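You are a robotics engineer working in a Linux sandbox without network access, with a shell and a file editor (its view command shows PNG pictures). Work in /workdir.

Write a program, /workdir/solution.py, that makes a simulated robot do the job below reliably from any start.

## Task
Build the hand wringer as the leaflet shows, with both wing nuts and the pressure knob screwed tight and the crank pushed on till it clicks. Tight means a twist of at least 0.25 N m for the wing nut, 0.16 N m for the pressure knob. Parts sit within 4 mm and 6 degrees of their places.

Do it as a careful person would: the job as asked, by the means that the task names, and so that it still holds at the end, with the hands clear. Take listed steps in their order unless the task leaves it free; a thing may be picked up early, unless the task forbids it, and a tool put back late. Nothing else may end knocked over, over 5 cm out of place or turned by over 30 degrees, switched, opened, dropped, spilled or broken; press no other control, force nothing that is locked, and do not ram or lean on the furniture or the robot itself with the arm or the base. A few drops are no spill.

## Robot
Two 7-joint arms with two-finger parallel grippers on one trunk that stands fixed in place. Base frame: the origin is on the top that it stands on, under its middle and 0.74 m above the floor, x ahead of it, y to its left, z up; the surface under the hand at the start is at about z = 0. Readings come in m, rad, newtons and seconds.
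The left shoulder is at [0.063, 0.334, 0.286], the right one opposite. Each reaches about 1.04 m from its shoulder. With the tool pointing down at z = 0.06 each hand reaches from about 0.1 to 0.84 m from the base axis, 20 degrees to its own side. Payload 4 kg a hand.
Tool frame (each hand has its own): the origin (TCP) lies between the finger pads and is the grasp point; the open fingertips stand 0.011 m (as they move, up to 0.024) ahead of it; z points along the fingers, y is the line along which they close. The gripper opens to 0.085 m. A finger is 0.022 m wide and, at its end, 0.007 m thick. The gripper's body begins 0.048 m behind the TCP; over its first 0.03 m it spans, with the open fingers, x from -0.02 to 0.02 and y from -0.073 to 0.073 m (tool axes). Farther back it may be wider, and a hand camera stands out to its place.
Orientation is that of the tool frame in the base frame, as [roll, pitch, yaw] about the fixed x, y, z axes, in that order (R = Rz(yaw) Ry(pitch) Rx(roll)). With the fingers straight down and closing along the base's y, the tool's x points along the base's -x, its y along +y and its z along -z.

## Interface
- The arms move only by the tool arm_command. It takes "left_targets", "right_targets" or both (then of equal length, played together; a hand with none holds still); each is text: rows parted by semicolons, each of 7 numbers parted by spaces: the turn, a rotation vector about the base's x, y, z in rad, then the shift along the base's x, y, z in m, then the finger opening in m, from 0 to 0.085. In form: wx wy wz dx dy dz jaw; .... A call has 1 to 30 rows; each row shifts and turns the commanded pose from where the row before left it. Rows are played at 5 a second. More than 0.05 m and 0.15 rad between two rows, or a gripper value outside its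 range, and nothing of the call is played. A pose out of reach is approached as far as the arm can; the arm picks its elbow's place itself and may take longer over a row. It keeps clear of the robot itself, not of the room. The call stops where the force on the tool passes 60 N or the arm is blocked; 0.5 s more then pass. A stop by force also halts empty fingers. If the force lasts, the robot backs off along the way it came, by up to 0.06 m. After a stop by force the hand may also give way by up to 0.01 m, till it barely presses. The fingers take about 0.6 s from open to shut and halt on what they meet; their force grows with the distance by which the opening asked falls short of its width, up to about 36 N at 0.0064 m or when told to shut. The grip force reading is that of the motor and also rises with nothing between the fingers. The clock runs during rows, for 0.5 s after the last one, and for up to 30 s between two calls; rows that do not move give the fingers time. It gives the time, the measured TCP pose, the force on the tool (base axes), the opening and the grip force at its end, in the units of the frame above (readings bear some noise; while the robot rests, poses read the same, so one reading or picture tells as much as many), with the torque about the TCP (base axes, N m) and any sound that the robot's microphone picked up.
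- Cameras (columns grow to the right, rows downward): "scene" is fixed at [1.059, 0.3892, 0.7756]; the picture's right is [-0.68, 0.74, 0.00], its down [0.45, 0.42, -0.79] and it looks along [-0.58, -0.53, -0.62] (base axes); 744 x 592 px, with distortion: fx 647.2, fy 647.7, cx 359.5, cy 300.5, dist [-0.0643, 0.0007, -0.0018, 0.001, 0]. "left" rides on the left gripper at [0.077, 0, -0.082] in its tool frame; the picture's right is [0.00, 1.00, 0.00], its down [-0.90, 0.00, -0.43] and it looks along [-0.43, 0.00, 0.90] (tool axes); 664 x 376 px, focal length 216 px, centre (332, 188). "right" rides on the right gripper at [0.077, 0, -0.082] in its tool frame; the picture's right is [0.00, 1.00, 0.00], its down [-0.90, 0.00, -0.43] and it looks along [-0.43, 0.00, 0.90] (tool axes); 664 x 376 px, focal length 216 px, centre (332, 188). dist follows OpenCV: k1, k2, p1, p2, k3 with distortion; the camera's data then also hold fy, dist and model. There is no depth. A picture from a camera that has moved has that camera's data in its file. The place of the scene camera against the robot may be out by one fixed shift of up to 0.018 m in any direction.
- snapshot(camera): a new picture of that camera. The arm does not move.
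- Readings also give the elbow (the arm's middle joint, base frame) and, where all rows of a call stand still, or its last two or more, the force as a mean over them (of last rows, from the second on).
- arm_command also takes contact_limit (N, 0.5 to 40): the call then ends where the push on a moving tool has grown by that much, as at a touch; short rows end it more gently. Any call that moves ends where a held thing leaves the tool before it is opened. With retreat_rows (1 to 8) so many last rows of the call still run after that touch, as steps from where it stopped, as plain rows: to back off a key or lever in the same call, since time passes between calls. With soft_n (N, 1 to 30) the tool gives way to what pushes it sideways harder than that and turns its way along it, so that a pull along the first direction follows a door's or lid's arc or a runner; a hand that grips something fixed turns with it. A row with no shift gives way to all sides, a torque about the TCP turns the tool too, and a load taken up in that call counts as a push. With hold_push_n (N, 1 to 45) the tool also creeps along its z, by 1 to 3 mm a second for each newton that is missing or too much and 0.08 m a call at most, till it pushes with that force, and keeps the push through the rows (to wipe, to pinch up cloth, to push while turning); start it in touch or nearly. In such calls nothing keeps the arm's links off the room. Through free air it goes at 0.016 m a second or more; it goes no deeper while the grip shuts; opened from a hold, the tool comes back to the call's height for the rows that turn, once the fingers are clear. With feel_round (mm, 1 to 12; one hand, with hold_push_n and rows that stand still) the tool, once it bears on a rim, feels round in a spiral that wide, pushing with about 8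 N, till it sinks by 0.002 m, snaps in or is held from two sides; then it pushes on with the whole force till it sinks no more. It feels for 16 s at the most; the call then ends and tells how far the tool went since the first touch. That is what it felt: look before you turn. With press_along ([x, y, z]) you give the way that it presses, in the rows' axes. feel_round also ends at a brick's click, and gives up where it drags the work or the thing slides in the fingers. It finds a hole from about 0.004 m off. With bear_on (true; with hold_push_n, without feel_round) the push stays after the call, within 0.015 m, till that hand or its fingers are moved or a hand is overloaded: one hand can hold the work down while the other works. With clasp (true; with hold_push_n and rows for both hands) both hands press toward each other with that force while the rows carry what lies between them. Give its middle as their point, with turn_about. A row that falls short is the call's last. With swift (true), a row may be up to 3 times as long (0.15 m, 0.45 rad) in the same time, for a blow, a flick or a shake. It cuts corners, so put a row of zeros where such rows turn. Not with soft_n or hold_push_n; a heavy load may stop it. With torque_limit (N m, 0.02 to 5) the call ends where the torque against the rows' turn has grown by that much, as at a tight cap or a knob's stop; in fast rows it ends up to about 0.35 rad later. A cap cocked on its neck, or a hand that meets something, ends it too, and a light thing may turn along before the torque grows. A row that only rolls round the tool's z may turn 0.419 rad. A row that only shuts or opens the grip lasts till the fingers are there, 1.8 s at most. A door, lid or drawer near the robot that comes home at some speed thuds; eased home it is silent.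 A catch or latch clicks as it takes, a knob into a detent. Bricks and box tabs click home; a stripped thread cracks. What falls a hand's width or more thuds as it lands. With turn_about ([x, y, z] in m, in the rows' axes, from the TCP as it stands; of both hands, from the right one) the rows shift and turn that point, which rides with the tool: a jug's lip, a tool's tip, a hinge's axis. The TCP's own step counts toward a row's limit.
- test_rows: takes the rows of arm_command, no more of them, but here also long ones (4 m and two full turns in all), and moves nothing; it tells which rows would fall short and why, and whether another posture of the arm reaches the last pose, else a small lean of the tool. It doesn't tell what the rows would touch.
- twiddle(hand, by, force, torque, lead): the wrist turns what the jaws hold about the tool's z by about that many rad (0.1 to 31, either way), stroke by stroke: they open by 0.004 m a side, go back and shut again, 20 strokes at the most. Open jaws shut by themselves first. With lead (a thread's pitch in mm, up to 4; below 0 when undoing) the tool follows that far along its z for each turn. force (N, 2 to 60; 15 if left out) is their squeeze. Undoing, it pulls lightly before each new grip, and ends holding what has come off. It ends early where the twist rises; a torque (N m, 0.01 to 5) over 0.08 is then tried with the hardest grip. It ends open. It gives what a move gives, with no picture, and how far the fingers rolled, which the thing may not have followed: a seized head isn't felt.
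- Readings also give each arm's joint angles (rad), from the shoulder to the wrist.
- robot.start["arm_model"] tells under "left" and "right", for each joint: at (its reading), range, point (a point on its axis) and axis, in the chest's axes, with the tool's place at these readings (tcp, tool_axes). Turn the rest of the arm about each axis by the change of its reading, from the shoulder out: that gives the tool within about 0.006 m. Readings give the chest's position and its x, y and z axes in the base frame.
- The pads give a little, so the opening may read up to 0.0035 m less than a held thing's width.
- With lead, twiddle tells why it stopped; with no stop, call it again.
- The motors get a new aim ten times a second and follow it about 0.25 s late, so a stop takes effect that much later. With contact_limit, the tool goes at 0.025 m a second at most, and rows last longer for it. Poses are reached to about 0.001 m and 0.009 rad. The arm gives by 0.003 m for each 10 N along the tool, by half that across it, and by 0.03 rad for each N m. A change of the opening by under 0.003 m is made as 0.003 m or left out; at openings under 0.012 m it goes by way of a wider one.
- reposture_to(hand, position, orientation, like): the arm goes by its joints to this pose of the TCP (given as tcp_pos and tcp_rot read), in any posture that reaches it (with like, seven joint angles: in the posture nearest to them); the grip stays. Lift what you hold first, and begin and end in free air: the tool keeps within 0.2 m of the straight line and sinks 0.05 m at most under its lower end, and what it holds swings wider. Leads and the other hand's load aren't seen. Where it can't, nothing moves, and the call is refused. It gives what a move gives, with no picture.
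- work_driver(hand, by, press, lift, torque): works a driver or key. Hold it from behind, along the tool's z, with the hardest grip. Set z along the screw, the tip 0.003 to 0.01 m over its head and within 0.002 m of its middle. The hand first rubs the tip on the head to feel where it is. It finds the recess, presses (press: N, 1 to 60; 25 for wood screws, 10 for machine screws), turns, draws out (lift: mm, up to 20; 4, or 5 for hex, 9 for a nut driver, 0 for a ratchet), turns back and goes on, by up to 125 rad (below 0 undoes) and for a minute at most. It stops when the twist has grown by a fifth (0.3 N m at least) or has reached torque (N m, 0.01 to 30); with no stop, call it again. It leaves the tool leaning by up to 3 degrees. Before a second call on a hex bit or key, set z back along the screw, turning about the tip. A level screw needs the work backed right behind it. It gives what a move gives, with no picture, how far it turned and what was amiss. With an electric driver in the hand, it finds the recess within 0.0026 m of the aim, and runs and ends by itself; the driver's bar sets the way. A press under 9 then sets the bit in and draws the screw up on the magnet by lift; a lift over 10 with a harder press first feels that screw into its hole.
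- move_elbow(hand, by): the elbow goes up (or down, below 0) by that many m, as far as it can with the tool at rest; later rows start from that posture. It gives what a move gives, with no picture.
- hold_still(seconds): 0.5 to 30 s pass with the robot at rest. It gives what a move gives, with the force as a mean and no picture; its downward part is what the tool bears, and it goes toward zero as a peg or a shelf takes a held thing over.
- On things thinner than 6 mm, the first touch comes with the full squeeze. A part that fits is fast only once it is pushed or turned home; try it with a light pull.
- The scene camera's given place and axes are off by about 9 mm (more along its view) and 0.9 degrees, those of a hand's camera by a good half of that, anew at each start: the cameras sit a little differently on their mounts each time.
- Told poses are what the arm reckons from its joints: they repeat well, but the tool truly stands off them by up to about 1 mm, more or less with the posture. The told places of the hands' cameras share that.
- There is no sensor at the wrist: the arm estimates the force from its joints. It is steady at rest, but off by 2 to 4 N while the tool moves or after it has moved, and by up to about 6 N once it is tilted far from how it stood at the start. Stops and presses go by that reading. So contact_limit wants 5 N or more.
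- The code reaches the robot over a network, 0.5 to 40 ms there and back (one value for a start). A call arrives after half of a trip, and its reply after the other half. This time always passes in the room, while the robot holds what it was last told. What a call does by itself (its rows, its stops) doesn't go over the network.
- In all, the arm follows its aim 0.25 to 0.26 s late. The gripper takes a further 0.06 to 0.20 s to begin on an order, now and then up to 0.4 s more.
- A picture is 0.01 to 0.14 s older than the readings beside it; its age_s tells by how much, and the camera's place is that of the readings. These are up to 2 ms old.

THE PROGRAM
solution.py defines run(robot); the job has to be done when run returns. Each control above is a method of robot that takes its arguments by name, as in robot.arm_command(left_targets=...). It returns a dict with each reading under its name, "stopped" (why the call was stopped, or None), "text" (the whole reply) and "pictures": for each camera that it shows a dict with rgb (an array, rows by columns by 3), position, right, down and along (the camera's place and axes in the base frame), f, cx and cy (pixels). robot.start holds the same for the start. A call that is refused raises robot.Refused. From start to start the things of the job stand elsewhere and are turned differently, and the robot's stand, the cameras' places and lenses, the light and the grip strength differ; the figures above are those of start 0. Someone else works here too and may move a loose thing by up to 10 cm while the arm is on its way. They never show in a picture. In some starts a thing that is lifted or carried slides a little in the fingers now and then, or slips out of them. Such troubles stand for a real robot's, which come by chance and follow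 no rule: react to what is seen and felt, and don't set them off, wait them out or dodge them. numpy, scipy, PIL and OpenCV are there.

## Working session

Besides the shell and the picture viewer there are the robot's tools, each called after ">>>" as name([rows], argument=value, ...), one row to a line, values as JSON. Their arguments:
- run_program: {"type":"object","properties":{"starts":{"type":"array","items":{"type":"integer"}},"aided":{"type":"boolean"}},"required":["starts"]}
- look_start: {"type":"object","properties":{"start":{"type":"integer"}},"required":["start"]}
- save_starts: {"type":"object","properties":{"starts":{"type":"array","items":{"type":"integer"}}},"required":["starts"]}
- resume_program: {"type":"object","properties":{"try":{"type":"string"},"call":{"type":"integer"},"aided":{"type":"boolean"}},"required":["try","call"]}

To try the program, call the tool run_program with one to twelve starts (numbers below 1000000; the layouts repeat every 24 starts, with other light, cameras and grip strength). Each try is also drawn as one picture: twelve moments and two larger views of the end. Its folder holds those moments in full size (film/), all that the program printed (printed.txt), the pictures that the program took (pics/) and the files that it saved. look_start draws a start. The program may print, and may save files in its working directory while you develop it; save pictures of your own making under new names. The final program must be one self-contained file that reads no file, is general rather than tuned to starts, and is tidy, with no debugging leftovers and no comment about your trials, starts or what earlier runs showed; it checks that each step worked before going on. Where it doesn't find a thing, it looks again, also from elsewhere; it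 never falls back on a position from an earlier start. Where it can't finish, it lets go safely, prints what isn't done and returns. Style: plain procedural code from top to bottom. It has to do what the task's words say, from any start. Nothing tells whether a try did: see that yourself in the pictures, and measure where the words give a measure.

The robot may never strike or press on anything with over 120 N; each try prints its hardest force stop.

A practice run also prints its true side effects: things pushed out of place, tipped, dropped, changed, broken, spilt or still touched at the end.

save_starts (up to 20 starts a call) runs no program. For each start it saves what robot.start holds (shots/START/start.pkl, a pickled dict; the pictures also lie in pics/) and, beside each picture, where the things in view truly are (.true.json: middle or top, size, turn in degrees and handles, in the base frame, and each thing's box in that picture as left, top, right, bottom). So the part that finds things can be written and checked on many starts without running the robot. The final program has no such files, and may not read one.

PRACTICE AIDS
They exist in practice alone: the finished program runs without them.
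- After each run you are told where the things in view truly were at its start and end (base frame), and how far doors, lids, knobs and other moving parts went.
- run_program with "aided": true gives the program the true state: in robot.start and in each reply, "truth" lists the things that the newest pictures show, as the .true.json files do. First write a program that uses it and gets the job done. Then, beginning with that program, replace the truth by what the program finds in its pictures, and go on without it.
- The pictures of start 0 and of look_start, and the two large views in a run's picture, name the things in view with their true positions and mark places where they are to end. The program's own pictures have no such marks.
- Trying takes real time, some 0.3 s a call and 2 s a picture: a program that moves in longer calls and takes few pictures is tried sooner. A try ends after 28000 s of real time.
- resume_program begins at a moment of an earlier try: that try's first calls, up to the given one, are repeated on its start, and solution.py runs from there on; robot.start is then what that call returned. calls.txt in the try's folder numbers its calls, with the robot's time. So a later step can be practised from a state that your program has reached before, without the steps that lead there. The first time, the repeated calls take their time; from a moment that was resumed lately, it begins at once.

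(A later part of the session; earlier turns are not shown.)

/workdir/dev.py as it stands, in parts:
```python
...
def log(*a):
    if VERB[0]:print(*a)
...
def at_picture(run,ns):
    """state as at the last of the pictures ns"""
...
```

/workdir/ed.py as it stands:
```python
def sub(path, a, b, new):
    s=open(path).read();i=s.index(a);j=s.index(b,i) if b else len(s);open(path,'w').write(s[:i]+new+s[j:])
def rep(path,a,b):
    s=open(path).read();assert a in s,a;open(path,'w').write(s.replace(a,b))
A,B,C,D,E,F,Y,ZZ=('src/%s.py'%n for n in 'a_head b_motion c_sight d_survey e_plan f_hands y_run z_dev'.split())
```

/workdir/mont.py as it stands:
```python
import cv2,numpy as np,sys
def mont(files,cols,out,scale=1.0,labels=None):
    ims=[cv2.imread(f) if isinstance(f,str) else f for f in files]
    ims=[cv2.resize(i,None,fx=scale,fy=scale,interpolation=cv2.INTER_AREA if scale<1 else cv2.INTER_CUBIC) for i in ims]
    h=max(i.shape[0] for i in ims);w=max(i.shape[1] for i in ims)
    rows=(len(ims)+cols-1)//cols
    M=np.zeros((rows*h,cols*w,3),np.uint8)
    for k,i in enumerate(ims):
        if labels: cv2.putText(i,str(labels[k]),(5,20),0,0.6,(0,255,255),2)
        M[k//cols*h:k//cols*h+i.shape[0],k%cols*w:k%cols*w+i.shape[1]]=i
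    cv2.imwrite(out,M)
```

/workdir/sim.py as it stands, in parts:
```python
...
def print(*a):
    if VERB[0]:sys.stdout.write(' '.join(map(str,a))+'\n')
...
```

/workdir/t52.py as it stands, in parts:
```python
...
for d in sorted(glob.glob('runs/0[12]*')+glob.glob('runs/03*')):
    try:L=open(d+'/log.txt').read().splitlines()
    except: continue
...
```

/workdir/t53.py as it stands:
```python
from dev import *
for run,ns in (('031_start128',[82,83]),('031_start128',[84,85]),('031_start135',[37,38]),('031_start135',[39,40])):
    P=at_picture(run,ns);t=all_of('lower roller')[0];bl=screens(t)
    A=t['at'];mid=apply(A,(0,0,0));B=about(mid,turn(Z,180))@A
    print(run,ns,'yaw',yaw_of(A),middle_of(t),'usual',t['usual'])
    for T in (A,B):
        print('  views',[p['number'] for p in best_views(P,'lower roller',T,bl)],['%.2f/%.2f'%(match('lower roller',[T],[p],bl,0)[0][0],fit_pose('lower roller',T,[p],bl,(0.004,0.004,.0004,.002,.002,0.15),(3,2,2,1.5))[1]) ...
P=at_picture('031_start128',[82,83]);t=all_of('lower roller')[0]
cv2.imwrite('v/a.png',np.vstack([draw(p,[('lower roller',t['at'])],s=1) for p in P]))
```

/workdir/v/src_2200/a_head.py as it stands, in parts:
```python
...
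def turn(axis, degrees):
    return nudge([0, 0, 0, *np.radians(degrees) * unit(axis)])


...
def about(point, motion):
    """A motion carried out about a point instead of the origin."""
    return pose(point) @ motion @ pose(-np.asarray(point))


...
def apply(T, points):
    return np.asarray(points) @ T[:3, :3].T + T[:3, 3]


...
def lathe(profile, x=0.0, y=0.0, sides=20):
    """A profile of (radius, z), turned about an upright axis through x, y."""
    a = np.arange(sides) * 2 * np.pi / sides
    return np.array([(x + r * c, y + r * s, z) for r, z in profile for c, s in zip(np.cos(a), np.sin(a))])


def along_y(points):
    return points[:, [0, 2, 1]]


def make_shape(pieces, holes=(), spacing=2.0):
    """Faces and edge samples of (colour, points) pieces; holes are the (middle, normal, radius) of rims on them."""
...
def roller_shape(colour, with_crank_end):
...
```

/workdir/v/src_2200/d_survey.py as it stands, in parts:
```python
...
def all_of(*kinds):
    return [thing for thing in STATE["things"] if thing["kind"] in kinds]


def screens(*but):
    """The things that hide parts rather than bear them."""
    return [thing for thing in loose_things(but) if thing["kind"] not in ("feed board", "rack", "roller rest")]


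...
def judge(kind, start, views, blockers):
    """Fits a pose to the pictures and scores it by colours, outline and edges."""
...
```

View /workdir/v/a.png

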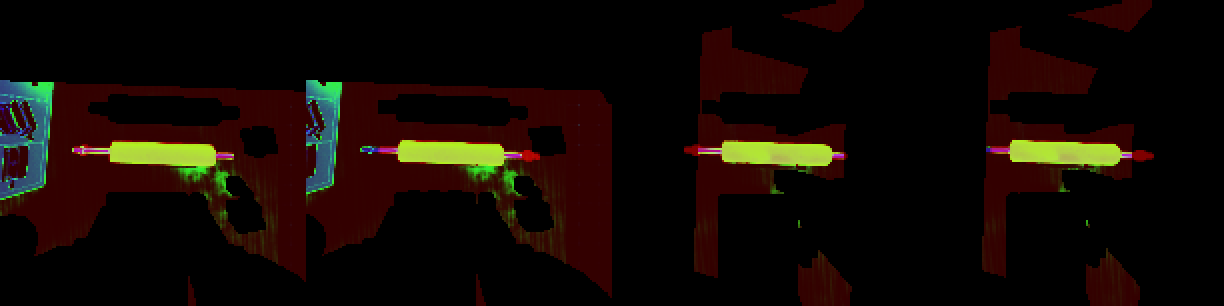

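```bash
cd /workdir && cat src/a_head.py
```

```text
"""Builds the hand wringer in the order of its leaflet.

Every part has a model made of convex pieces. The hand cameras are calibrated on the wringer's frame, parts are
found by matching their models to the pictures, and grips are chosen by checking reach and room with the same models.
Lengths are in metres, but in the tables of shapes, which are in millimetres. Poses are 4 x 4 matrices.
The wringer's own axes: x to the front (feed board), y along the rollers to the crank, z up.
"""
import functools
import itertools

import cv2
import numpy as np
from scipy.optimize import least_squares
from scipy.spatial import ConvexHull
from scipy.spatial.distance import cdist
from scipy.spatial.transform import Rotation

MM = 0.001
X, Y, Z = np.eye(3)
HANDS = ("right", "left")
STATE = {}


# ---------------------------------------------------------------- poses

def unit(v):
    return np.asarray(v, float) / np.linalg.norm(v, axis=-1, keepdims=True)


def pose(place=(0, 0, 0), axes=np.eye(3)):
    T = np.eye(4)
    T[:3, :3], T[:3, 3] = axes, place
    return T


def shift(x=0.0, y=0.0, z=0.0):
    return pose((x, y, z))


def nudge(v):
    """The pose made of a shift v[:3] and a rotation vector v[3:]."""
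    return pose(v[:3], cv2.Rodrigues(np.array(v[3:], float))[0])


def turn(axis, degrees):
    return nudge([0, 0, 0, *np.radians(degrees) * unit(axis)])


def turn_onto(a, b):
    """The shortest turn that brings direction a onto direction b."""
    return pose(axes=Rotation.align_vectors([b], [a])[0].as_matrix())


def about(point, motion):
    """A motion carried out about a point instead of the origin."""
    return pose(point) @ motion @ pose(-np.asarray(point))


def inv(T):
    return pose(-T[:3, :3].T @ T[:3, 3], T[:3, :3].T)


def apply(T, points):
    return np.asarray(points) @ T[:3, :3].T + T[:3, 3]


def rotvec(T):
    return Rotation.from_matrix(T[:3, :3]).as_rotvec()


def distance(A, B):
    return np.linalg.norm(A[:3, 3] - B[:3, 3])


def angle(A, B):
    return np.degrees(np.arccos(np.clip((np.sum(A[:3, :3] * B[:3, :3]) - 1) / 2, -1, 1)))


def between(u, v):
    return np.degrees(np.arccos(np.clip(np.dot(u, v), -1, 1)))


def blend(A, B, share):
    return nudge(share * np.r_[B[:3, 3] - A[:3, 3], 0, 0, 0]) @ about(
        A[:3, 3], nudge(share * np.r_[0, 0, 0, rotvec(B @ inv(A))])) @ A


DOWN = turn(Y, 180)


# ---------------------------------------------------------------- shapes

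def box(x0, x1, y0, y1, z0, z1):
    return np.array(list(itertools.product((x0, x1), (y0, y1), (z0, z1))), float)


def prism(outline, y0, y1):
    """An outline in x and z, drawn out along y."""
    return np.array([(x, y, z) for x, z in outline for y in (y0, y1)], float)


def lathe(profile, x=0.0, y=0.0, sides=20):
    """A profile of (radius, z), turned about an upright axis through x, y."""
    a = np.arange(sides) * 2 * np.pi / sides
    return np.array([(x + r * c, y + r * s, z) for r, z in profile for c, s in zip(np.cos(a), np.sin(a))])


def along_y(points):
    return points[:, [0, 2, 1]]


def make_shape(pieces, holes=(), spacing=2.0):
    """Faces and edge samples of (colour, points) pieces; holes are the (middle, normal, radius) of rims on them."""
    planes, corners, rows = [], [], []
    for number, (_, points) in enumerate(pieces):
        hull = ConvexHull(points)
        planes.append(hull.equations[np.unique(hull.equations.round(4), axis=0, return_index=True)[1]])
        corners.append(points[hull.vertices] * MM)
        for face, neighbours in enumerate(hull.neighbors):
            for k, other in enumerate(neighbours):
                n1, n2 = hull.equations[face, :3], hull.equations[other, :3]
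                if other > face and n1 @ n2 < 0.99995:
                    a, b = points[np.delete(hull.simplices[face], k)]
                    length = np.linalg.norm(b - a)
                    count = max(1, round(length / spacing))
                    rows += [(*a + (b - a) * (i + 0.5) / count, *(b - a) / length, *n1, *n2, length / count, number)
                             for i in range(count)]
    rows = np.array(rows)
    seam = np.zeros(len(rows), bool)
    for a, b in ((rows[:, 6:9], rows[:, 9:12]), (rows[:, 9:12], rows[:, 6:9])):
        onward = rows[:, :3] + 0.1 * unit(b - a * np.sum(a * b, 1, keepdims=True)) - 0.02 * a
        for number, faces in enumerate(planes):
            seam |= ((onward @ faces[:, :3].T + faces[:, 3]).max(1) < 0) & (rows[:, 13] != number)
    rows = list(rows[~seam])
    for middle, normal, radius in holes:
        u = unit(np.cross(normal, (0.6, 0.8, 0.1)))
        v = np.cross(normal, u)
        for c, s in ((np.cos(a), np.sin(a)) for a in np.arange(16) * np.pi / 8):
            rows.append((*middle + radius * (c * u + s * v), *c * v - s * u, *normal, *normal, radius * np.pi / 8, -1))
    rows = np.array(rows)
    every = np.vstack(corners)
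    return {"at": rows[:, :3] * MM, "tangent": rows[:, 3:6], "n1": rows[:, 6:9], "n2": rows[:, 9:12],
            "length": rows[:, 12] * MM, "sharp": (np.sum(rows[:, 6:9] * rows[:, 9:12], 1) < 0.85) | (rows[:, 13] < 0),
            "piece": rows[:, 13].astype(int), "planes": [faces * (1, 1, 1, MM) for faces in planes],
            "corners": corners, "colours": [colour for colour, _ in pieces], "points": every,
            "bounds": np.array([(c.min(0), c.max(0)) for c in corners]),
            "box": box(*np.c_[every.min(0), every.max(0)].ravel()), "middle": (every.min(0) + every.max(0)) / 2,
            "radius": np.linalg.norm(np.ptp(every, axis=0)) / 2,
            "holes": [(np.array(middle) * MM, normal, radius * MM) for middle, normal, radius in holes]}


def frame_shape():
    pillar = np.vstack([box(6.8, 29, 103.1, 121.1, 55.6, 159.5), box(8.8, 27, 105.1, 119.1, 159.5, 164.7)])
    post = [("green", prism([(-44.5, 15), (44.5, 15), (29, 55.6), (-29, 55.6)], 103.1, 121.1)),
            ("green", pillar), ("green", pillar * (-1, 1, 1)),
            ("green", prism([(29, 51.5), (75.7, 73.8), (75.7, 80.7), (29, 80.7)], 103.1, 121.1)),
            ("steel", lathe([(4, 80.7), (4, 92.4), (2.5, 95.8)], 56, 112, 12))]
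    pieces = [("brown", box(-59.5, 84.5, -137.2, 137.2, 0, 15.1))]
    for side in (1, -1):
        pieces += [(colour, points * (1, side, 1)) for colour, points in post]
        pieces += [("steel", lathe([(4, 164.7), (4, 191.5), (3, 193.7)], -19 * side, 112 * side, 12)),
                   ("brown", box(30.3 * side, 34.6 * side, -70.2, 70.2, 15.1, 19.3))]
    return make_shape(pieces, spacing=3)


def bearing_shape(colour, notch_up):
    cheek = prism([(6.3, 0), (18.5, 0), (18.5, 26), (8.8, 26), (6.3, 21.7)], 9.9, 14.8)
    pieces = [box(-6.3, 6.3, -14.8, 14.8, 0, 14.5)] + [cheek * (x, y, 1) for x in (1, -1) for y in (1, -1)]
    return make_shape([(colour, p if notch_up else p * (1, 1, -1) + (0, 0, 26)) for p in pieces], spacing=1.5)


def roller_shape(colour, with_crank_end):
    pieces = [(colour, lathe([(18, -93), (20, -91), (20, 91), (18, 93)], sides=28)),
              ("steel", lathe([(11, -95.5), (11, 95.5)])),
              ("steel", lathe([(6, -130), (6, 163 if with_crank_end else 130)]))]
    if with_crank_end:
        pieces.append(("steel", lathe([(10, 142), (10, 148)])))
    return make_shape([(c, along_y(p)) for c, p in pieces], spacing=4)


def spring_shape():
    bow = [(y, 15.6 * (1 - (y / 101) ** 2)) for y in np.linspace(-101, 101, 10)]
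    pieces = [np.array([(x, y, z + up) for x in (-12, 12) for y, z in bow[i:i + 2] for up in (0, 3.8)])
              for i in range(9)]
    pieces += [box(-5.7, 5.7, 101 * side, 124 * side, 0, 3.8) for side in (1, -1)]
    return make_shape([("slate", p) for p in pieces], spacing=3)


def pan_shape():
    walls = [wall * (side, side, 1) for wall in (box(25.8, 28.8, -97.8, 97.8, 0, 21.7), box(-26.8, 26.8, 96.8, 99.8, 0, 21.7))
             for side in (1, -1)]
    return make_shape([("steel", p) for p in [box(-27, 27, -98, 98, 0, 1.5), *walls]], spacing=3)


WING = prism([(7.5, 1.5), (9.5, 1.5), (19, 14.3), (18, 21.2), (12, 21.2), (7.1, 11.3)], -2, 2)
SHAPES = {
    "frame": frame_shape(),
    "leaflet": make_shape([("paper", prism([(0, 0), (-150, 260), (-150, 0)], -217.5, 217.5))], spacing=8),
    "roller rest": make_shape([("wood", box(-71.5, 71.5, -74, 74, 0, 6))] + [
        ("wood", box(x - 4.5, x + 4.5, y - 8, y + 8, 6, 16.5)) for x in (-63, -16.2, 16.2, 63) for y in (-59.6, 59.6)], spacing=3),
    "column": make_shape([("paper", lathe([(45, 0), (45, 330)], sides=12))], spacing=10),
    "mast": make_shape([("steel", lathe([(42, 0), (70, 100)])), ("slate", box(-18, 18, -18, 18, 100, 800))], (), 10),
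    "drip pan": pan_shape(),
    "lower bearing": bearing_shape("black", True),
    "upper bearing": bearing_shape("red", False),
    "lower roller": roller_shape("cream", True),
    "upper roller": roller_shape("blue", False),
    "leaf spring": spring_shape(),
    "top bar": make_shape([("green", box(-28, 28, -128, 128, 0, 12)), ("brass", lathe([(13, 12), (13, 20)]))],
                          [((-19 * side, 112 * side, z), up, 5) for side in (1, -1) for z, up in ((12, Z), (0, -Z))]
                          + [((0, 0, 20), Z, 4.8)], 3),
    "washer": make_shape([("steel", lathe([(11.1, 0), (11.1, 2.5)]))], [((0, 0, 2.5), Z, 4.5)], 1.5),
    "wing nut": make_shape([("brass", lathe([(9, 0), (9, 11.3)])), ("brass", WING), ("brass", WING * (-1, 1, 1))],
                           [((0, 0, 11.3), Z, 4.2), ((0, 0, 0), -Z, 4.2)], 1.5),
    "pressure knob": make_shape([("steel", lathe([(3, 0), (4, 2), (4, 25.3)], sides=12)),
                                 ("black", lathe([(8, 25.3), (8, 35)])),
                                 ("black", lathe([(17, 35), (17, 48), (14, 50)]))], spacing=1.5),
    "feed board": make_shape([("wood", box(-22, 22, -128, 128, 0, 10.7))],
                             [((0, 112, 10.7), Z, 5), ((0, -112, 10.7), Z, 5)], 3),
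    "crank": make_shape([("green", along_y(lathe([(12.5, 0), (12.5, 19), (10.5, 21)]))),
                         ("green", box(-6.3, 6.3, 0.6, 6.8, -61.5, -10)),
                         ("wood", along_y(lathe([(6, 6.8), (9.5, 31), (9.2, 62), (5.5, 68)], 0, -55)))],
                        [((0, 0, 0), -Y, 7.5)], 1.5),
    "rack": make_shape([("wood", box(-29, 29, -89.3, 89.3, 0, 6.3)), ("wood", lathe([(11, 6.3), (11, 34.4)], 0, 58.1)),
                        ("wood", box(-21.4, 21.4, -65.9, -58.7, 6.3, 15.7)),
                        ("wood", box(-21.4, 21.4, -11.6, -4.4, 6.3, 15.7))], [((0, 58.1, 34.4), Z, 4.9)]),
}
# The ways each kind can lie: which of its own directions points down, and the turn after which it looks the same.
BEARING_RESTS = [(-Z, 180), (Z, 180), (X, 360), (Y, 360)]
RESTS = {
    "frame": [(-Z, 360)], "leaflet": [(-Z, 180)], "rack": [(-Z, 360)], "drip pan": [(-Z, 180)], "feed board": [(-Z, 180)],
    "lower bearing": BEARING_RESTS, "upper bearing": BEARING_RESTS, "washer": [(-Z, 1)],
    "lower roller": [(-Z, 360)], "upper roller": [(-Z, 180)], "top bar": [(-Z, 180)],
    "leaf spring": [(-Z, 180), (X, 360)], "roller rest": [(-Z, 180)],
    "wing nut": [(-Z, 180), (Z, 180), *((unit(down), 360) for down in ((0.38, 1, 0), (-0.38, 1, 0), (0, 1, 0.7)))],
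    "pressure knob": [(X, 360), (Z, 1), (unit((1, 0, -0.39)), 360)],
    "crank": [(X, 360), (-X, 360), (-Y, 360)],
}
# The height at which a kind's outline is sought when it lies on the top.
LEVELS = {"frame": 0.015, "leaflet": 0.0, "rack": 0.006, "drip pan": 0.018, "feed board": 0.01, "lower bearing": 0.015,
          "upper bearing": 0.015, "washer": 0.018, "lower roller": 0.026, "upper roller": 0.026, "top bar": 0.011,
          "leaf spring": 0.012, "wing nut": 0.01, "pressure knob": 0.02, "crank": 0.013, "roller rest": 0.008}
# The heights at which the rack and the roller rest hold their parts.
FLOORS = {"washer": 0.0157, "lower roller": 0.006, "upper roller": 0.006}


def fingertip(opening):
    """How far the fingertips stand ahead of the TCP: they swing forward as they close."""
    return np.sqrt(0.0575 ** 2 - (opening / 2 - 0.0055) ** 2) - 0.033


@functools.cache
def hand_shape(opening_mm, count):
    """So many pieces of the hand, in its tool frame: first the fingers, then the palm, the camera and the wrist."""
    half, tip = opening_mm / 2, fingertip(opening_mm * MM) / MM
    pad = box(-11, 11, half, half + 7, tip - 37.5, tip)
    back = box(-11, 11, half + 3, half + 13, tip - 39, tip - 6)
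    elbow = -68 - 0.25 * opening_mm
    outer = np.vstack([box(-13.5, 13.5, half + 1, half + 22, tip - 45, tip - 38),
                       box(-13.5, 13.5, half + 20, half + 32, tip - 56, tip - 46),
                       box(-13.5, 13.5, 52, 64 + opening_mm / 12, elbow - 10, elbow + 3)])
    inner = np.vstack([box(-19.5, 19.5, half + 1, half + 13, tip - 52, tip - 41), box(-19.5, 19.5, 6, 20, -92, -82)])
    pieces = [p * (1, side, 1) for p in (pad, back, outer, inner) for side in (1, -1)]
    pieces += [np.vstack([box(-15, 15, -20, 20, -50, -47), box(-19, 19, -42, 42, -90, -70)]),
               lathe([(34, -88), (38, -100), (38, -160)], sides=10), box(-56, -30, -20, 20, -128, -75),
               prism([(62, -86), (84, -76), (98, -105), (40, -130), (36, -115)], -22, 22),
               lathe([(47, -160), (47, -330)], sides=10), box(40, 88, -46, 46, -208, -158)]
    return make_shape([("hand", p) for p in pieces[:count]], spacing=5)


def hand_model(opening, whole=True):
    return hand_shape(round(min(max(float(opening), 0), 0.085) / MM), 14 if whole else 9)


def depth_in(shape, points, reach):
    """The least distance of the points from the shape (below zero inside it), or reach if they are all farther."""
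    points = np.ascontiguousarray(points.T)
    low, high = shape["bounds"].transpose(1, 0, 2)[..., None] + np.array([-1, 1]).reshape(2, 1, 1, 1) * max(reach, 0)
    points = points[:, np.all((points > low.min(0)) & (points < high.max(0)), 0)]
    near = np.all((points > low) & (points < high), 1)
    for piece in np.flatnonzero(near.any(1)):
        faces = shape["planes"][piece]
        reach = min(reach, (faces[:, :3] @ points[:, near[piece]] + faces[:, 3:]).max(0).min())
    return reach


def clearance(a, A, b, B, reach=0.02):
    """The room between two shapes at the poses A and B, up to reach."""
    if np.linalg.norm(apply(A, a["middle"]) - apply(B, b["middle"])) > a["radius"] + b["radius"] + reach:
        return reach
    a_in_b = inv(B) @ A
    return depth_in(a, apply(inv(a_in_b), b["at"]), depth_in(b, apply(a_in_b, a["at"]), reach))


def hidden(shape, points, eye):
    """Which of the points the shape hides from the eye, all in the shape's frame."""
    out = np.zeros(len(points), bool)
    for faces in shape["planes"]:
        start = points @ faces[:, :3].T + faces[:, 3] + 0.05 * MM
        rate = faces[:, :3] @ eye + faces[:, 3] + 0.05 * MM - start
        crossing = -start / np.where(np.abs(rate) < 1e-12, 1e-12, rate)
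        out |= np.where(rate < 0, crossing, 0).max(1).clip(0) < np.where(rate >= 0, crossing, 1).min(1).clip(None, 1)
    return out


def lowest(shape, T):
    return apply(T, shape["points"])[:, 2].min()
```

```bash
cd /workdir && python3 - <<'E'
from ed import *
sub(A,"def roller_shape","def spring_shape",'''def roller_shape(colour, with_crank_end):
    pieces = [(colour, lathe([(18, -93), (20, -91), (20, 91), (18, 93)], sides=28))]
    for side, end in ((-1, 130), (1, 163 if with_crank_end else 130)):
        pieces += [("steel", lathe([(radius, start * side), (radius, stop * side)]))
                   for radius, start, stop in ((11, 92, 95.5), (6, 95, end))]
    if with_crank_end:
        pieces.append(("steel", lathe([(10, 142), (10, 148)])))
    return make_shape([(c, along_y(p)) for c, p in pieces], spacing=4)


''')
E
python3 t53.py
cat > t55.py <<'E'
# margin of true vs end-for-end lower roller in all recent pick pictures
from dev import *
import re
for d in sorted(glob.glob('runs/031_*')+glob.glob('runs/024_*')):
    run=d[5:];L=open(d+'/log.txt').read()
    if 'CHECKPOINT 3 ' not in L:continue
    ns=[int(x) for x in re.findall(r'^picture (\d+)',L[L.index('CHECKPOINT 3 '):],re.M)[:2]]
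    P=at_picture(run,ns);t=all_of('lower roller')[0];bl=screens(t)
    A=t['at'];B=about(apply(A,(0,0,0)),turn(Z,180))@A
    u=all_of('upper roller')[0]
    print(run,['%.2f'%judge('lower roller',T,P,bl)['score'] for T in (A,B)],'usual %.2f'%t['usual'],'upper usual %.2f'%u['usual'])
E
python3 t55.py
```

```text
031_start128 [82, 83] yaw 92.24608306152551 [ 0.349 -0.522  0.026] usual 1.7582446158538811
  views [83, 82] ['0.97/0.88', '1.05/0.86'] both 1.85
  views [83, 82] ['0.85/0.76', '1.04/0.82'] both 1.70
031_start128 [84, 85] yaw -87.7248833315109 [ 0.383 -0.521  0.026] usual 1.7582446158538811
  views [85, 84] ['0.87/0.75', '1.02/0.82'] both 1.68
  views [85, 84] ['1.00/0.89', '1.08/0.90'] both 1.86
031_start135 [37, 38] yaw 79.82104763581076 [ 0.335 -0.541  0.026] usual 1.6492860205793463
  views [38, 37] ['1.00/0.79', '0.96/0.79'] both 1.75
  views [37, 38] ['0.87/0.68', '0.95/0.81'] both 1.61
031_start135 [39, 40] yaw -100.13518534480104 [ 0.367 -0.546  0.026] usual 1.6492860205793463
  views [40, 39] ['0.92/0.72', '0.99/0.83'] both 1.69
  views [40, 39] ['1.03/0.83', '1.00/0.84'] both 1.82
024_start100 ['1.86', '1.67'] usual 1.71 upper usual 1.51
024_start101 ['1.75', '1.59'] usual 1.62 upper usual 1.37
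024_start102 ['1.81', '1.63'] usual 1.64 upper usual 1.38
024_start103 ['1.88', '1.72'] usual 1.66 upper usual 1.57
024_start104 ['1.73', '1.54'] usual 1.62 upper usual 1.57Traceback (most recent call last):
  File "/workdir/t55.py", line 8, in <module>
    P=at_picture(run,ns);t=all_of('lower roller')[0];bl=screens(t)
  File "/workdir/dev.py", line 46, in at_picture
    d=pickle.load(open(glob.glob(f'runs/{run}*/P%03d.pkl'%ns[-1])[0],'rb'))
                                                          ~~^^^^
IndexError: list index out of range
```

```bash
cd /workdir && cat src/e_plan.py
```

```text
# ---------------------------------------------------------------- choosing grips

def fan(centre, closing, width, pointing, angles, bites, cost=0.0, use="", gaps=(7, 3.5)):
    """Grips that close on centre along one line, the fingers pointing as given and turned about it by the angles.

    A bite is how far the fingertips reach past centre, a gap how far each pad stands off before it closes.
    """
    grips = []
    for degrees, bite, gap, side in itertools.product(angles, bites, gaps, (1, -1)):
        z, y = apply(turn(closing, degrees), pointing), side * closing
        place = np.array(centre) * MM + z * (bite * MM - fingertip(width * MM))
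        grips.append({"at": pose(place, np.array([np.cross(y, z), y, z]).T), "width": width * MM, "use": use,
                      "opening": (width + 2 * gap) * MM, "cost": cost + 0.3 * bites.index(bite) + 0.8 * gaps.index(gap)})
    return grips


def along_fans(offsets, height, width, bite, balance=0, use=""):
    """Grips across a long part, best near its point of balance."""
    return [grip for y in offsets for grip in fan((0, y, height), X, width, -Z, (0, -15, 15, -30, 30, -45, 45), (bite,),
                                                  abs(y - balance) / 40, use)]


def fallen_fans(y, height, closing, width, pointing, bites):
    """Grips for a long part that has fallen on its side or back, to pass it to the other hand."""
    return [grip for side in (1, -1) for grip in fan((0, side * y, height), unit(closing * (1, side, 1)), width, pointing,
                                                     (0, 30, -30), bites, 2, "carry", (7,))]


@functools.cache
def grips_of(kind):
    around = range(0, 360, 45)
    if "bearing" in kind:
        grips = [grip for x in (0, 6, -6) for grip in fan((x, 0, 13), Y, 29.6, -Z, (*around, 20, -20), (1, 5), abs(x) / 60)]
        grips += [grip for y in (9, -9) for grip in fan((0, y, 13), X, 37, -Z, around, (3,), 1.5, "carry")]
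    elif "roller" in kind:
        grips = along_fans((0, 14, -14, 25, -25), 0, 40, 7, 8 * (kind == "lower roller"))
        grips += along_fans((50, -50), 0, 40, 7, use="carry")
    elif kind == "drip pan":
        grips = along_fans((14, -14, 25, -25, 55, -55), 15, 57.6, 6) + along_fans((82, -82), 15, 57.6, 6, use="carry")
        grips += fallen_fans(45, 12, X, 57.6, Z, (2,))
    elif kind == "leaf spring":
        grips = along_fans((0, 20, -20), 17, 24, 8) + along_fans((50, -50, 75, -75), 10, 24, 7, use="carry")
        grips += fallen_fans(50, 13.7, X, 24, Z, (3, 1))
        grips += [grip for pointing in (X, -X) for grip in fallen_fans(45, 14.4, Z + 0.14 * Y, 4, pointing, (5,))]
    elif kind == "top bar":
        grips = along_fans((0, 30, -30), 6, 56, 4) + along_fans((55, -55, 80, -80), 6, 56, 4, use="carry")
        grips += fallen_fans(45, 6, X, 56, Z, (4,)) + fallen_fans(45, 6, Z, 12, X, (-10,)) + fallen_fans(45, 6, Z, 12, -X, (-10,))
    elif kind == "feed board":
        grips = along_fans((0, 50, -50, 80, -80, 105, -105), 5.3, 44, 3.5, use="carry")
        grips += [grip for y in (0, 35, -35, 65, -65)
                  for grip in fan((11, y, 5.35), Z, 10.7, -X, (0, 30, -30, 45, -45, 60, -60, 70, -70), (11,), gaps=(7,))]
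    elif kind == "washer":
        grips = fan((0, 0, 1.25), Y, 22.2, -Z, (0,), (4.5,))
        grips += [grip for x in (0, 4, 7.5) for grip in fan((x, 0, 1.25), Y, 22.2, -Z, (0,), (0.8,), 5 + x / 3)]
    elif kind == "wing nut":
        grips = fan((0, 0, 6), Y, 18, -Z, (0,), (3,), use="screw") + fan((0, 0, 6), Y, 18, -Z, around[1:], (3,), 0.5)
        grips += fan((0, 0, 16.5), X, 37.5, -Z, around, (4,), 1) + fan((0, 0, 8), X, 38, -Z, (90, -90), (2.6, 1.6, 0.6), 1)
        grips += [grip for roll in (21, -21, 159, -159)
                  for grip in fan((0, 0, 15.5), turn(Z, roll)[:3, 0], 35.5, turn(Z, roll)[:3, 1], (0,), (8.3, 7.5), 1)]
    elif kind == "pressure knob":
        grips = fan((0, 0, 42), Y, 34, -Z, (0,), (9,), use="screw")
        grips += fan((0, 0, 42), Y, 34, -Z, (*around[1:], 58, -58, 72, -72), (5,), 0.5)
        grips += fan((0, 0, 12), Y, 8, -Z, (135, -135, 120, -120), (4,), 1, "carry")
    else:
        grips = fan((0, 20.3, 0), Z, 25, X, around, (7,)) + fan((0, 22, 0), Z, 25, X, (-18, -30, 198, 210), (7,), 0.2)
        grips += fan((0, 12, 0), X, 25, -Z, (*around, -25, -65), (6,))
        grips += [grip for closing, pointing in ((Z, X), (X, Z))
                  for grip in fan((0, 40, -55), closing, 19, pointing, around, (5,), 2, "carry")]
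    return [grip for grip in grips if all(clearance(hand_model(opening), grip["at"], SHAPES[kind], np.eye(4), 0.002) > room
                                          for opening, room in ((grip["width"] + 0.003, 0.0003), (grip["opening"], 0.0015)))]


def rough_grips(thing):
    """Grips from all sides on a small part as it lies; it may turn in them, so they only serve to shift it."""
    shape, to_own = SHAPES[thing["kind"]], inv(thing["at"])
    points, grips = apply(thing["at"], shape["at"]), []
    centres = [middle_of(thing)] + [apply(thing["at"], piece.mean(0)) for piece in shape["corners"] if thing["kind"] == "crank"]
    for centre, yaw in itertools.product(centres, range(0, 180, 15)):
        axes = pose(centre) @ turn(Z, yaw)
        x, y, z = apply(inv(axes), points).T
        y, z = y[np.abs(x) < 0.013], z[np.abs(x) < 0.013]
        if shape["radius"] < 0.06 and len(y) and np.ptp(y) < 0.066:
            middle = apply(to_own @ axes, (0, (y.min() + y.max()) / 2, (z.min() + z.max()) / 2)) / MM
            grips += fan(middle, (to_own @ axes)[:3, 1], np.ptp(y) / MM, -to_own[:3, 2], (0, 20, -20, 40, -40, 60, -60),
                         (3,), np.ptp(y) / 0.03, "rough", (6, 3.5))
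    return grips


@functools.cache
def likenesses(kind):
    """The turns after which a part looks the same."""
    count = {"washer": 24, "pressure knob": 12, "lower roller": 1, "crank": 1}.get(kind, 2)
    rolls = sorted(range(-150, 181, 30), key=abs) if "roller" in kind else [0]
    return [turn(Y, roll) @ turn(Z, 360 * i / count) for roll in rolls for i in range(count)]


def place_at(T, rise=0.04, way=Z, short=0.0, use=None, others=None, on=()):
    """A place for a part: its pose, the way out of it and how far, how far short of it the part may be let go, the
    grips that may be used, other poses that will do (each with its cost), and the things to measure against."""
    return {"poses": others or [(0.0, T)], "at": T, "rise": rise, "way": way, "short": short, "use": use, "on": on}


def fits(grip, T, place, things):
    """What it costs to hold a part at T with this grip, and how far short of T the hand has to stop; None if it can't."""
    hand, opened = T @ grip["at"], hand_model(grip["opening"])
    tilt = between(hand[:3, 2], -Z)
    if tilt > 92 or lowest(hand_model(grip["width"]), hand) < 0.0003 or lowest(opened, hand) < 0.0003:
        return None
    for short in np.arange(0, place["short"] + 1e-6, 0.002):
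        end = pose(short * place["way"]) @ hand
        if not is_clear(opened, end, 0.0012, things):
            continue
        path = line(end, pose(place["rise"] * place["way"]) @ hand, 0.025) + line(end, end @ shift(z=-0.06), 0.025)
        if not all(is_clear(opened, B, 0.0012, things) for B in path):
            return None
        tight = sum(not is_clear(opened, end, margin, things) for margin in (0.003, 0.006))
        return (tilt / 40) ** 2 + 0.5 * tight + 50 * short, short
    return None


def easiest(hand, q, strain):
    """What the easiest of these postures costs in which the links have room, and its joint angles."""
    best = (np.inf, None)
    for i in strain.argsort()[:12]:
        if 0.4 * strain[i] < best[0]:
            room = link_room(hand, q[i])
            cost = 0.4 * strain[i] + 0.5 * max(0, 0.7 - q[i, 3]) + 60 * max(0, 0.025 - room)
            best = (cost, q[i]) if room > 0 and cost < best[0] else best
    return best


def stances(kind, place, things, hands=HANDS, grips=None):
    """For each hand and grip, the cheapest way to hold a part at this place: {(hand, grip's id): stance}."""
    found = {}
    for grip in grips_of(kind) if grips is None else grips:
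        if place["use"] is not None and grip["use"] != place["use"]:
            continue
        turns = [np.eye(4)] if grip["use"] == "rough" else likenesses(kind)
        for (extra, base), likeness in itertools.product(place["poses"], turns):
            T = base @ likeness
            end = T @ grip["at"]
            if end[2, 2] > 0.04:
                continue
            room = False
            for hand in hands:
                best = found.get((hand, id(grip)), {"cost": np.inf})["cost"]
                if best < extra + (between(end[:3, 2], -Z) / 40) ** 2:
                    continue
                q, strain = postures(hand, end)
                ends = (end @ shift(z=-0.06), pose(place["rise"] * place["way"]) @ end)
                if not len(q) or not all(len(postures(hand, B)[0]) for B in ends):
                    continue
                room = fits(grip, T, place, things) if room is False else room
                effort, joints = easiest(hand, q, strain) if room else (None, None)
                if joints is not None:
                    cost = extra + room[0] + effort + 1.5 * sum(
                        one == hand and angle(B, end) < 25 and distance(B, end) < 0.03 for one, B in STATE["mishaps"])
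                    if cost < best:
                        found[hand, id(grip)] = {"hand": hand, "grip": grip, "at": T, "cost": cost, "short": room[1],
                                                 "joints": joints, "place": place}
    return found


def shun(stance):
    """Makes stances like this one dearer, so that the next attempt differs."""
    STATE["mishaps"].append((stance["hand"], stance["at"] @ stance["grip"]["at"]))


def cheapest_pair(starts, ends):
    """The cheapest grip that serves at both ends of a move, as (cost, stance at the start, stance at the end)."""
    pairs = [(starts[key]["cost"] + ends[key]["cost"] + ends[key]["grip"]["cost"] + 0.7 * (key[0] == "left"),
              starts[key], ends[key]) for key in starts if key in ends]
    return min(pairs, key=lambda pair: pair[0], default=None)


def beyond_top(points):
    """How far the points are outside of what is known of the top."""
    return (points[..., :2] @ STATE["top"][:, :2].T + STATE["top"][:, 2]).max(-1)


def on_top(points):
    """Which of the points are surely over the top, and not at the robot's feet."""
    feet = [thing["at"][:2, 3] for thing in all_of("column", "mast")]
    return (beyond_top(points) < 0) & (cdist(points[:, :2], feet).min(1) > 0.13)


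def free_places(thing, lying, away=False):
    """Poses with room on the top for a part that lies as in one of these: the handiest first, or those out of the way."""
    shape, things = SHAPES[thing["kind"]], loose_things([thing])
    spots = np.array(list(itertools.product(np.arange(0, 0.8, 0.02), np.arange(-0.9, 0.9, 0.02), [0])))
    spots = spots[on_top(spots)]
    to_frame, to_thing, *to_arms = cdist([all_of("frame")[0]["at"][:3, 3], middle_of(thing),
                                          *(STATE[hand]["shoulder"] * (1, 1, 0) for hand in HANDS)], spots)
    cost = to_thing + 1.5 * to_frame + 5 * (0.3 - np.min(to_arms, 0)).clip(0) + 10 * away * (0.35 - to_frame).clip(0)
    for other in things:
        low, high = SHAPES[other["kind"]]["points"].min(0), SHAPES[other["kind"]]["points"].max(0)
        local = apply(inv(other["at"]), spots + 0.01 * Z)
        room = np.linalg.norm(local - local.clip(low, high), axis=1) - 0.03 * (high[2] > 0.1)
        cost += 30 * (min(shape["radius"], 0.05) + 0.04 - room).clip(0)
    for _ in range(10):
        spot = spots[cost.argmin()]
        cost[np.linalg.norm(spots - spot, axis=1) < 0.07] = np.inf
        for T, yaw in itertools.product(lying, (0, 45, -45, 90, -90, 135, -135, 180)):
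            T = turn(Z, yaw) @ T
            T = pose(spot - apply(T, shape["middle"]) * (1, 1, 0) - lowest(shape, T) * Z) @ T
            if on_top(apply(T, shape["points"])).all() and is_clear(shape, T, 0.015, things):
                yield T


def grips_in(found):
    return list({id(stance["grip"]): stance["grip"] for stance in found.values()}.values())


def serves(kind, T, grips):
    """Whether one of these grips clears the top when the part lies on it as in T."""
    T = shift(z=-lowest(SHAPES[kind], T)) @ T
    return any((T @ likeness @ grip["at"])[2, 2] < -0.45 and fits(grip, T @ likeness, place_at(T), [])
               for grip, likeness in itertools.product(grips, likenesses(kind)))


def plan_stopover(thing, starts, lying, grips, ends=None, passed=False, away=False):
    """A move to a free place on the top, where the part lies in one of these ways and can be taken with one of these
    grips, and brought to one of the ends if there are any; on the way it may be passed to the other hand."""
    kind, things, found, tries = thing["kind"], loose_things([thing]), [], 0
    takers = sorted({other_hand(hand) for hand, _ in starts})
    for T in free_places(thing, [T for T in lying if not grips or serves(kind, T, grips)], away) if starts else ():
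        place = place_at(T, short=0.004)
        here = stances(kind, place, things, takers, grips) if passed else stances(kind, place, things, HANDS, grips_in(starts))
        move = plan_handover(thing, starts, here) if passed else cheapest_pair(starts, here)
        then = move and (stances(kind, place, things, HANDS, grips) if grips else here)
        after = then and cheapest_pair(then, ends or then)
        if after:
            found.append((move[0] + after[0], *move[1:]))
        tries += passed and bool(here)
        if len(found) > (0 if passed else 3) or tries > 5:
            break
    return min(found, key=lambda move: move[0], default=None)


def meeting(thing, first, give, last, take):
    """The easiest pose in the air at which two hands hold a part with these grips, and their postures; or None."""
    options, things = [], loose_things([thing])
    bodies = [(hand_model(first["grip"]["opening"]), give), (hand_model(last["grip"]["opening"]), take),
              (SHAPES[thing["kind"]], np.eye(4))]
    for down, x, y, yaw in itertools.product((give[:3, 2], unit(give[:3, 2] + take[:3, 2] + 0.01 * give[:3, 0])),
                                             (0.3, 0.4, 0.5), (-0.15, 0, 0.15), range(0, 360, 30)):
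        T = shift(x, y, 0.26) @ turn(Z, yaw) @ turn_onto(down, -Z)
        ways = [postures(stance["hand"], T @ grip @ shift(z=-back))
                for back in (0, 0.075) for stance, grip in ((first, give), (last, take))]
        if all(len(q) for q, _ in ways):
            options.append((sum(strain.min() for _, strain in ways) + 25 * max(0, beyond_top(T[:3, 3]) + 0.1), T,
                            *(q[strain.argmin()] for q, strain in ways[:2])))
    for _, T, a, b in sorted(options, key=lambda option: option[0]):
        if (link_room(first["hand"], a, b) > 0 and link_room(last["hand"], b, a) > 0
                and all(is_clear(shape, T @ offset, 0.04, things) for shape, offset in bodies)):
            return T, a, b
    return None


def plan_handover(thing, starts, ends):
    """A move on which one hand takes a part from the other: (cost, first stance, giving, taking, last stance)."""
    options = [(first["cost"] + first["grip"]["cost"] + last["cost"] + last["grip"]["cost"], first, last, likeness)
               for first, last in itertools.product(starts.values(), ends.values()) if first["hand"] != last["hand"]
               for likeness in likenesses(thing["kind"])[:14]]
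    meetings, room = 0, min(0.012, SHAPES[thing["kind"]]["radius"] / 5)
    for cost, first, last, likeness in sorted(options, key=lambda option: option[0]):
        give, take = likeness @ first["grip"]["at"], last["grip"]["at"]
        giver, taker = hand_model(first["grip"]["opening"]), hand_model(last["grip"]["opening"])
        if distance(give, take) < 0.045 or distance(give @ shift(z=-0.12), take @ shift(z=-0.12)) < 0.15 or any(
                clearance(giver, give @ shift(z=-a), taker, take @ shift(z=-b), room) < room
                for a, b in ((0, 0), (0, 0.03), (0, 0.07), (0.03, 0), (0.07, 0))):
            continue
        found, meetings = meeting(thing, first, give, last, take), meetings + 1
        if found:
            T, a, b = found
            return cost, first, {**first, "at": T @ likeness, "joints": a}, {**last, "at": T, "joints": b}, last
        if meetings > 30:
            break
    return None


def place_of(thing):
    return thing.get("place") or place_at(thing["at"])


def moves(thing, starts, ends):
    """Plans for a part's next move, the most direct first; None stands for each that can't be made."""
    kind = thing["kind"]
    if starts and ends:
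        least = min(stance["cost"] for stance in ends.values())
        handy = {key: stance for key, stance in ends.items() if stance["cost"] < least + 5}
        yield cheapest_pair(starts, handy)
        if kind == "feed board" or "roller" in kind:
            yield plan_handover(thing, starts, handy)
        rests = [resting(kind, down, (0, 0, 0), 0) for down, _ in RESTS[kind]]
        onward = [T for T in rests if serves(kind, T, grips_in(handy))]
        rests = [T for T in rests if serves(kind, T, grips_in(starts))]
        yield plan_stopover(thing, starts, rests, grips_in(handy), handy)
        yield cheapest_pair(starts, ends)
        if kind == "wing nut" and thing["at"][2, 2] < 0.5:
            # Let go on the rim of its foot, a fallen nut tips upright; one on its head is first laid on its side.
            for tilt in (33, 120)[:1 + (thing["at"][2, 2] < -0.8)]:
                yield plan_stopover(thing, starts, [turn(turn(Z, roll)[:3, 0], tilt) for roll in (0, 21, -21)], [])
        bridges = [grip for grip in grips_of(kind) if any(serves(kind, T, [grip]) for T in onward)]
        yield bridges and plan_stopover(thing, starts, rests, bridges)
        yield plan_handover(thing, starts, handy)
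        yield plan_stopover(thing, starts, onward, bridges, passed=True)
    yield plan_stopover(thing, starts, [thing["at"]], [], away=not ends)
    rough = stances(kind, place_of(thing), loose_things([thing]), HANDS, rough_grips(thing))
    yield plan_stopover(thing, rough, [thing["at"]], [], away=not ends)


def plan_move(thing, goal):
    """The stances of a part's next move, toward its goal or else out of the way; None if there is no such move."""
    kind, things = thing["kind"], loose_things([thing])
    ends = stances(kind, goal, things) if goal else {}
    if goal and not ends:
        return None
    starts = stances(kind, place_of(thing), things)
    log("plan", kind, len(starts), len(ends))  # DEV
    return next((move[1:] for move in moves(thing, starts, ends) if move), None)


def presses(thing):
    """Poses at which the shut fingers bear on a part from above, the most upright first."""
    shape, fingers = SHAPES[thing["kind"]], hand_model(0)
    top = apply(thing["at"], shape["points"])[:, 2].max()
    along = (0, 0.04, -0.04, 0.08, -0.08)[:5 if shape["radius"] > 0.06 else 1]
    for tilt, aside, y, roll, heading in itertools.product((0, 20, 35, 50), (0, 0.006), along, (0, 90, 180), range(0, 360, 20)):
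        spot = apply(thing["at"], shape["middle"] + y * Y) * (1, 1, 0) + top * Z
        edge = (0.007 if roll == 90 else 0.011) * np.sign(tilt)
        end = pose(spot) @ turn(Z, heading) @ shift(x=aside) @ turn(Y, tilt) @ shift(-edge, 0, fingertip(0)) @ turn(Z, roll) @ DOWN
        for sink in np.arange(0, top, 0.001) if tilt or not roll else ():
            if clearance(fingers, shift(z=-sink) @ end, shape, thing["at"], 0.002) < 0.0005:
                yield shift(z=-sink) @ end
                break


def plan_drag(thing):
    """A way to draw a part out of a corner under the shut fingers: (hand, pose, posture, offset); or None."""
    kind, shape, things, T = thing["kind"], SHAPES[thing["kind"]], loose_things([thing]), thing["at"]
    ends = [far * turn(Z, heading)[:3, 0] for far in (0.03, 0.06, 0.09) for heading in range(0, 360, 20)]
    ends = [offset for offset in ends if beyond_top(middle_of(thing) + offset) < max(0, beyond_top(middle_of(thing)))
            and all(is_clear(shape, B, -0.001, things) for B in line(T, pose(offset) @ T, 0.005))]
    ends.sort(key=lambda offset: 0.1 * np.linalg.norm(offset)
              - min(clearance(shape, pose(offset) @ T, *model, 0.03) for model in models(things)))
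    ends = list(itertools.islice((offset for offset in ends if stances(kind, place_at(pose(offset) @ T), things)), 4))
    for start, offset in ((start, offset) for start in presses(thing) for offset in ends) if ends else ():
        way = [start @ shift(z=-0.06), start, pose(offset) @ start, pose(offset + 0.03 * Z) @ start]
        if all(lowest(hand_model(0), B) > 0.0015 and is_clear(hand_model(0), B, 0.002, things)
               for A, C in zip(way, way[1:]) for B in line(A, C, 0.012)[::-1]):
            for hand in HANDS[::-1]:
                joints = [easiest(hand, *postures(hand, B))[1] for B in way]
                if all(q is not None for q in joints):
                    return hand, start, joints[1], offset
    return None


STEPS = [("drip pan", 0), ("lower bearing", -1), ("lower bearing", 1), ("lower roller", 0), ("upper roller", 0),
         ("upper bearing", -1), ("upper bearing", 1), ("leaf spring", 0), ("top bar", 0), ("washer", -1), ("washer", 1),
         ("wing nut", -1), ("wing nut", 1), ("pressure knob", 0), ("feed board", 0), ("crank", 0)]
# Each kind's seat in the frame (x, y, z), the height from which it goes down, and how far it may slide by itself.
SEATS = {"drip pan": (0, 0, 15.1, 173, 0), "lower bearing": (0, 112.1, 55.6, 173, 40), "lower roller": (0, 0, 77.3, 182, 0),
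         "upper roller": (0, 0, 117.2, 182, 0), "upper bearing": (0, 112.1, 111.8, 173, 24),
         "leaf spring": (0, 0, 137.8, 173, 0), "top bar": (0, 0, 164.7, 201, 0), "washer": (-19, 112, 176.7, 202, 8),
         "wing nut": (-19, 112, 179.2, 202, 0), "pressure knob": (0, 0, 161, 193, 0), "feed board": (56, 0, 80.7, 104, 0),
         "crank": None}
# How far above its seat a nut or knob may first meet its thread, and the twist up to which it is turned.
THREADS = {"wing nut": (0.0105, 0.55), "pressure knob": (0.012, 0.45)}


def goal_of(kind, side):
    """The place of a part in the wringer."""
    frame = all_of("frame")[0]
    if kind == "crank":
        roller = all_of("lower roller")[0]
        T = pose(apply(roller["at"], (0, 0.148, 0)), frame["at"][:3, :3])
        return place_at(T, 0.025, T[:3, 1], use="", on=[frame, roller],
                        others=[(0.5 * bool(a) + abs(a) / 90, T @ turn(Y, a)) for a in (0, 30, -30, 45, -45, 65, -65, 90, -90)])
    x, y, z, top, short = np.array(SEATS[kind]) * MM
    T = frame["at"] @ shift(x * (side or 1), y * side, z)
    use = "screw" if kind in ("wing nut", "pressure knob") else ""
    on = [frame] + [bar for bar in all_of("top bar") if bar.get("fitted")]
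    if kind == "pressure knob":
        T = T @ pose(apply(inv(frame["at"]), on[1]["at"][:3, 3]) * (1, 1, 0))
    return place_at(T, top - z, short=short, use=use, on=on)
```

```bash
cd /workdir && sed -i "s/+glob.glob('runs\/024_\*')//" t55.py && python3 t55.py; ls -ld --time-style=full-iso runs/031_* | awk '{print $7,$9}' | cut -c1-8,19- | tr '\n' ' '; grep -h "CHECKPOINT 16" runs/031_*/log.txt
```

```text
031_start124 ['1.85', '1.66'] usual 1.71 upper usual 1.51
031_start125 ['1.91', '1.74'] usual 1.69 upper usual 1.40
031_start126 ['1.58', '1.37'] usual 1.56 upper usual 1.51
031_start127 ['1.80', '1.66'] usual 1.67 upper usual 1.46
031_start128 ['1.85', '1.70'] usual 1.76 upper usual 1.54
031_start129 ['1.93', '1.74'] usual 1.64 upper usual 1.43
031_start130 ['1.39', '1.25'] usual 1.55 upper usual 1.48
031_start131 ['1.87', '1.71'] usual 1.75 upper usual 1.56
031_start132 ['1.76', '1.61'] usual 1.70 upper usual 1.57
031_start133 ['1.80', '1.66'] usual 1.71 upper usual 1.49
031_start134 ['1.71', '1.48'] usual 1.65 upper usual 1.43
031_start135 ['1.75', '1.61'] usual 1.65 upper usual 1.47
22:32:37 runs/031_start124 22:34:23 runs/031_start125 22:33:17 runs/031_start126 22:33:59 runs/031_start127 22:15:27 runs/031_start128 22:32:48 runs/031_start129 22:33:31 runs/031_start130 22:36:35 runs/031_start131 22:30:08 runs/031_start132 22:32:03 runs/031_start133 22:34:45 runs/031_start134 22:14:38 runs/031_start135 CHECKPOINT 16 calls 831 clock 1821.0 cpu 229
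CHECKPOINT 16 calls 835 clock 1838.1 cpu 248
CHECKPOINT 16 calls 826 clock 1819.8 cpu 229
CHECKPOINT 16 calls 793 clock 1797.3 cpu 233
CHECKPOINT 16 calls 327 clock 782.4 cpu 217
CHECKPOINT 16 calls 796 clock 1738.9 cpu 224
CHECKPOINT 16 calls 824 clock 1845.0 cpu 245
CHECKPOINT 16 calls 904 clock 2015.1 cpu 252
CHECKPOINT 16 calls 771 clock 1673.6 cpu 200
CHECKPOINT 16 calls 790 clock 1727.5 cpu 212
CHECKPOINT 16 calls 841 clock 1854.7 cpu 238
CHECKPOINT 16 calls 234 clock 640.5 cpu 210
```

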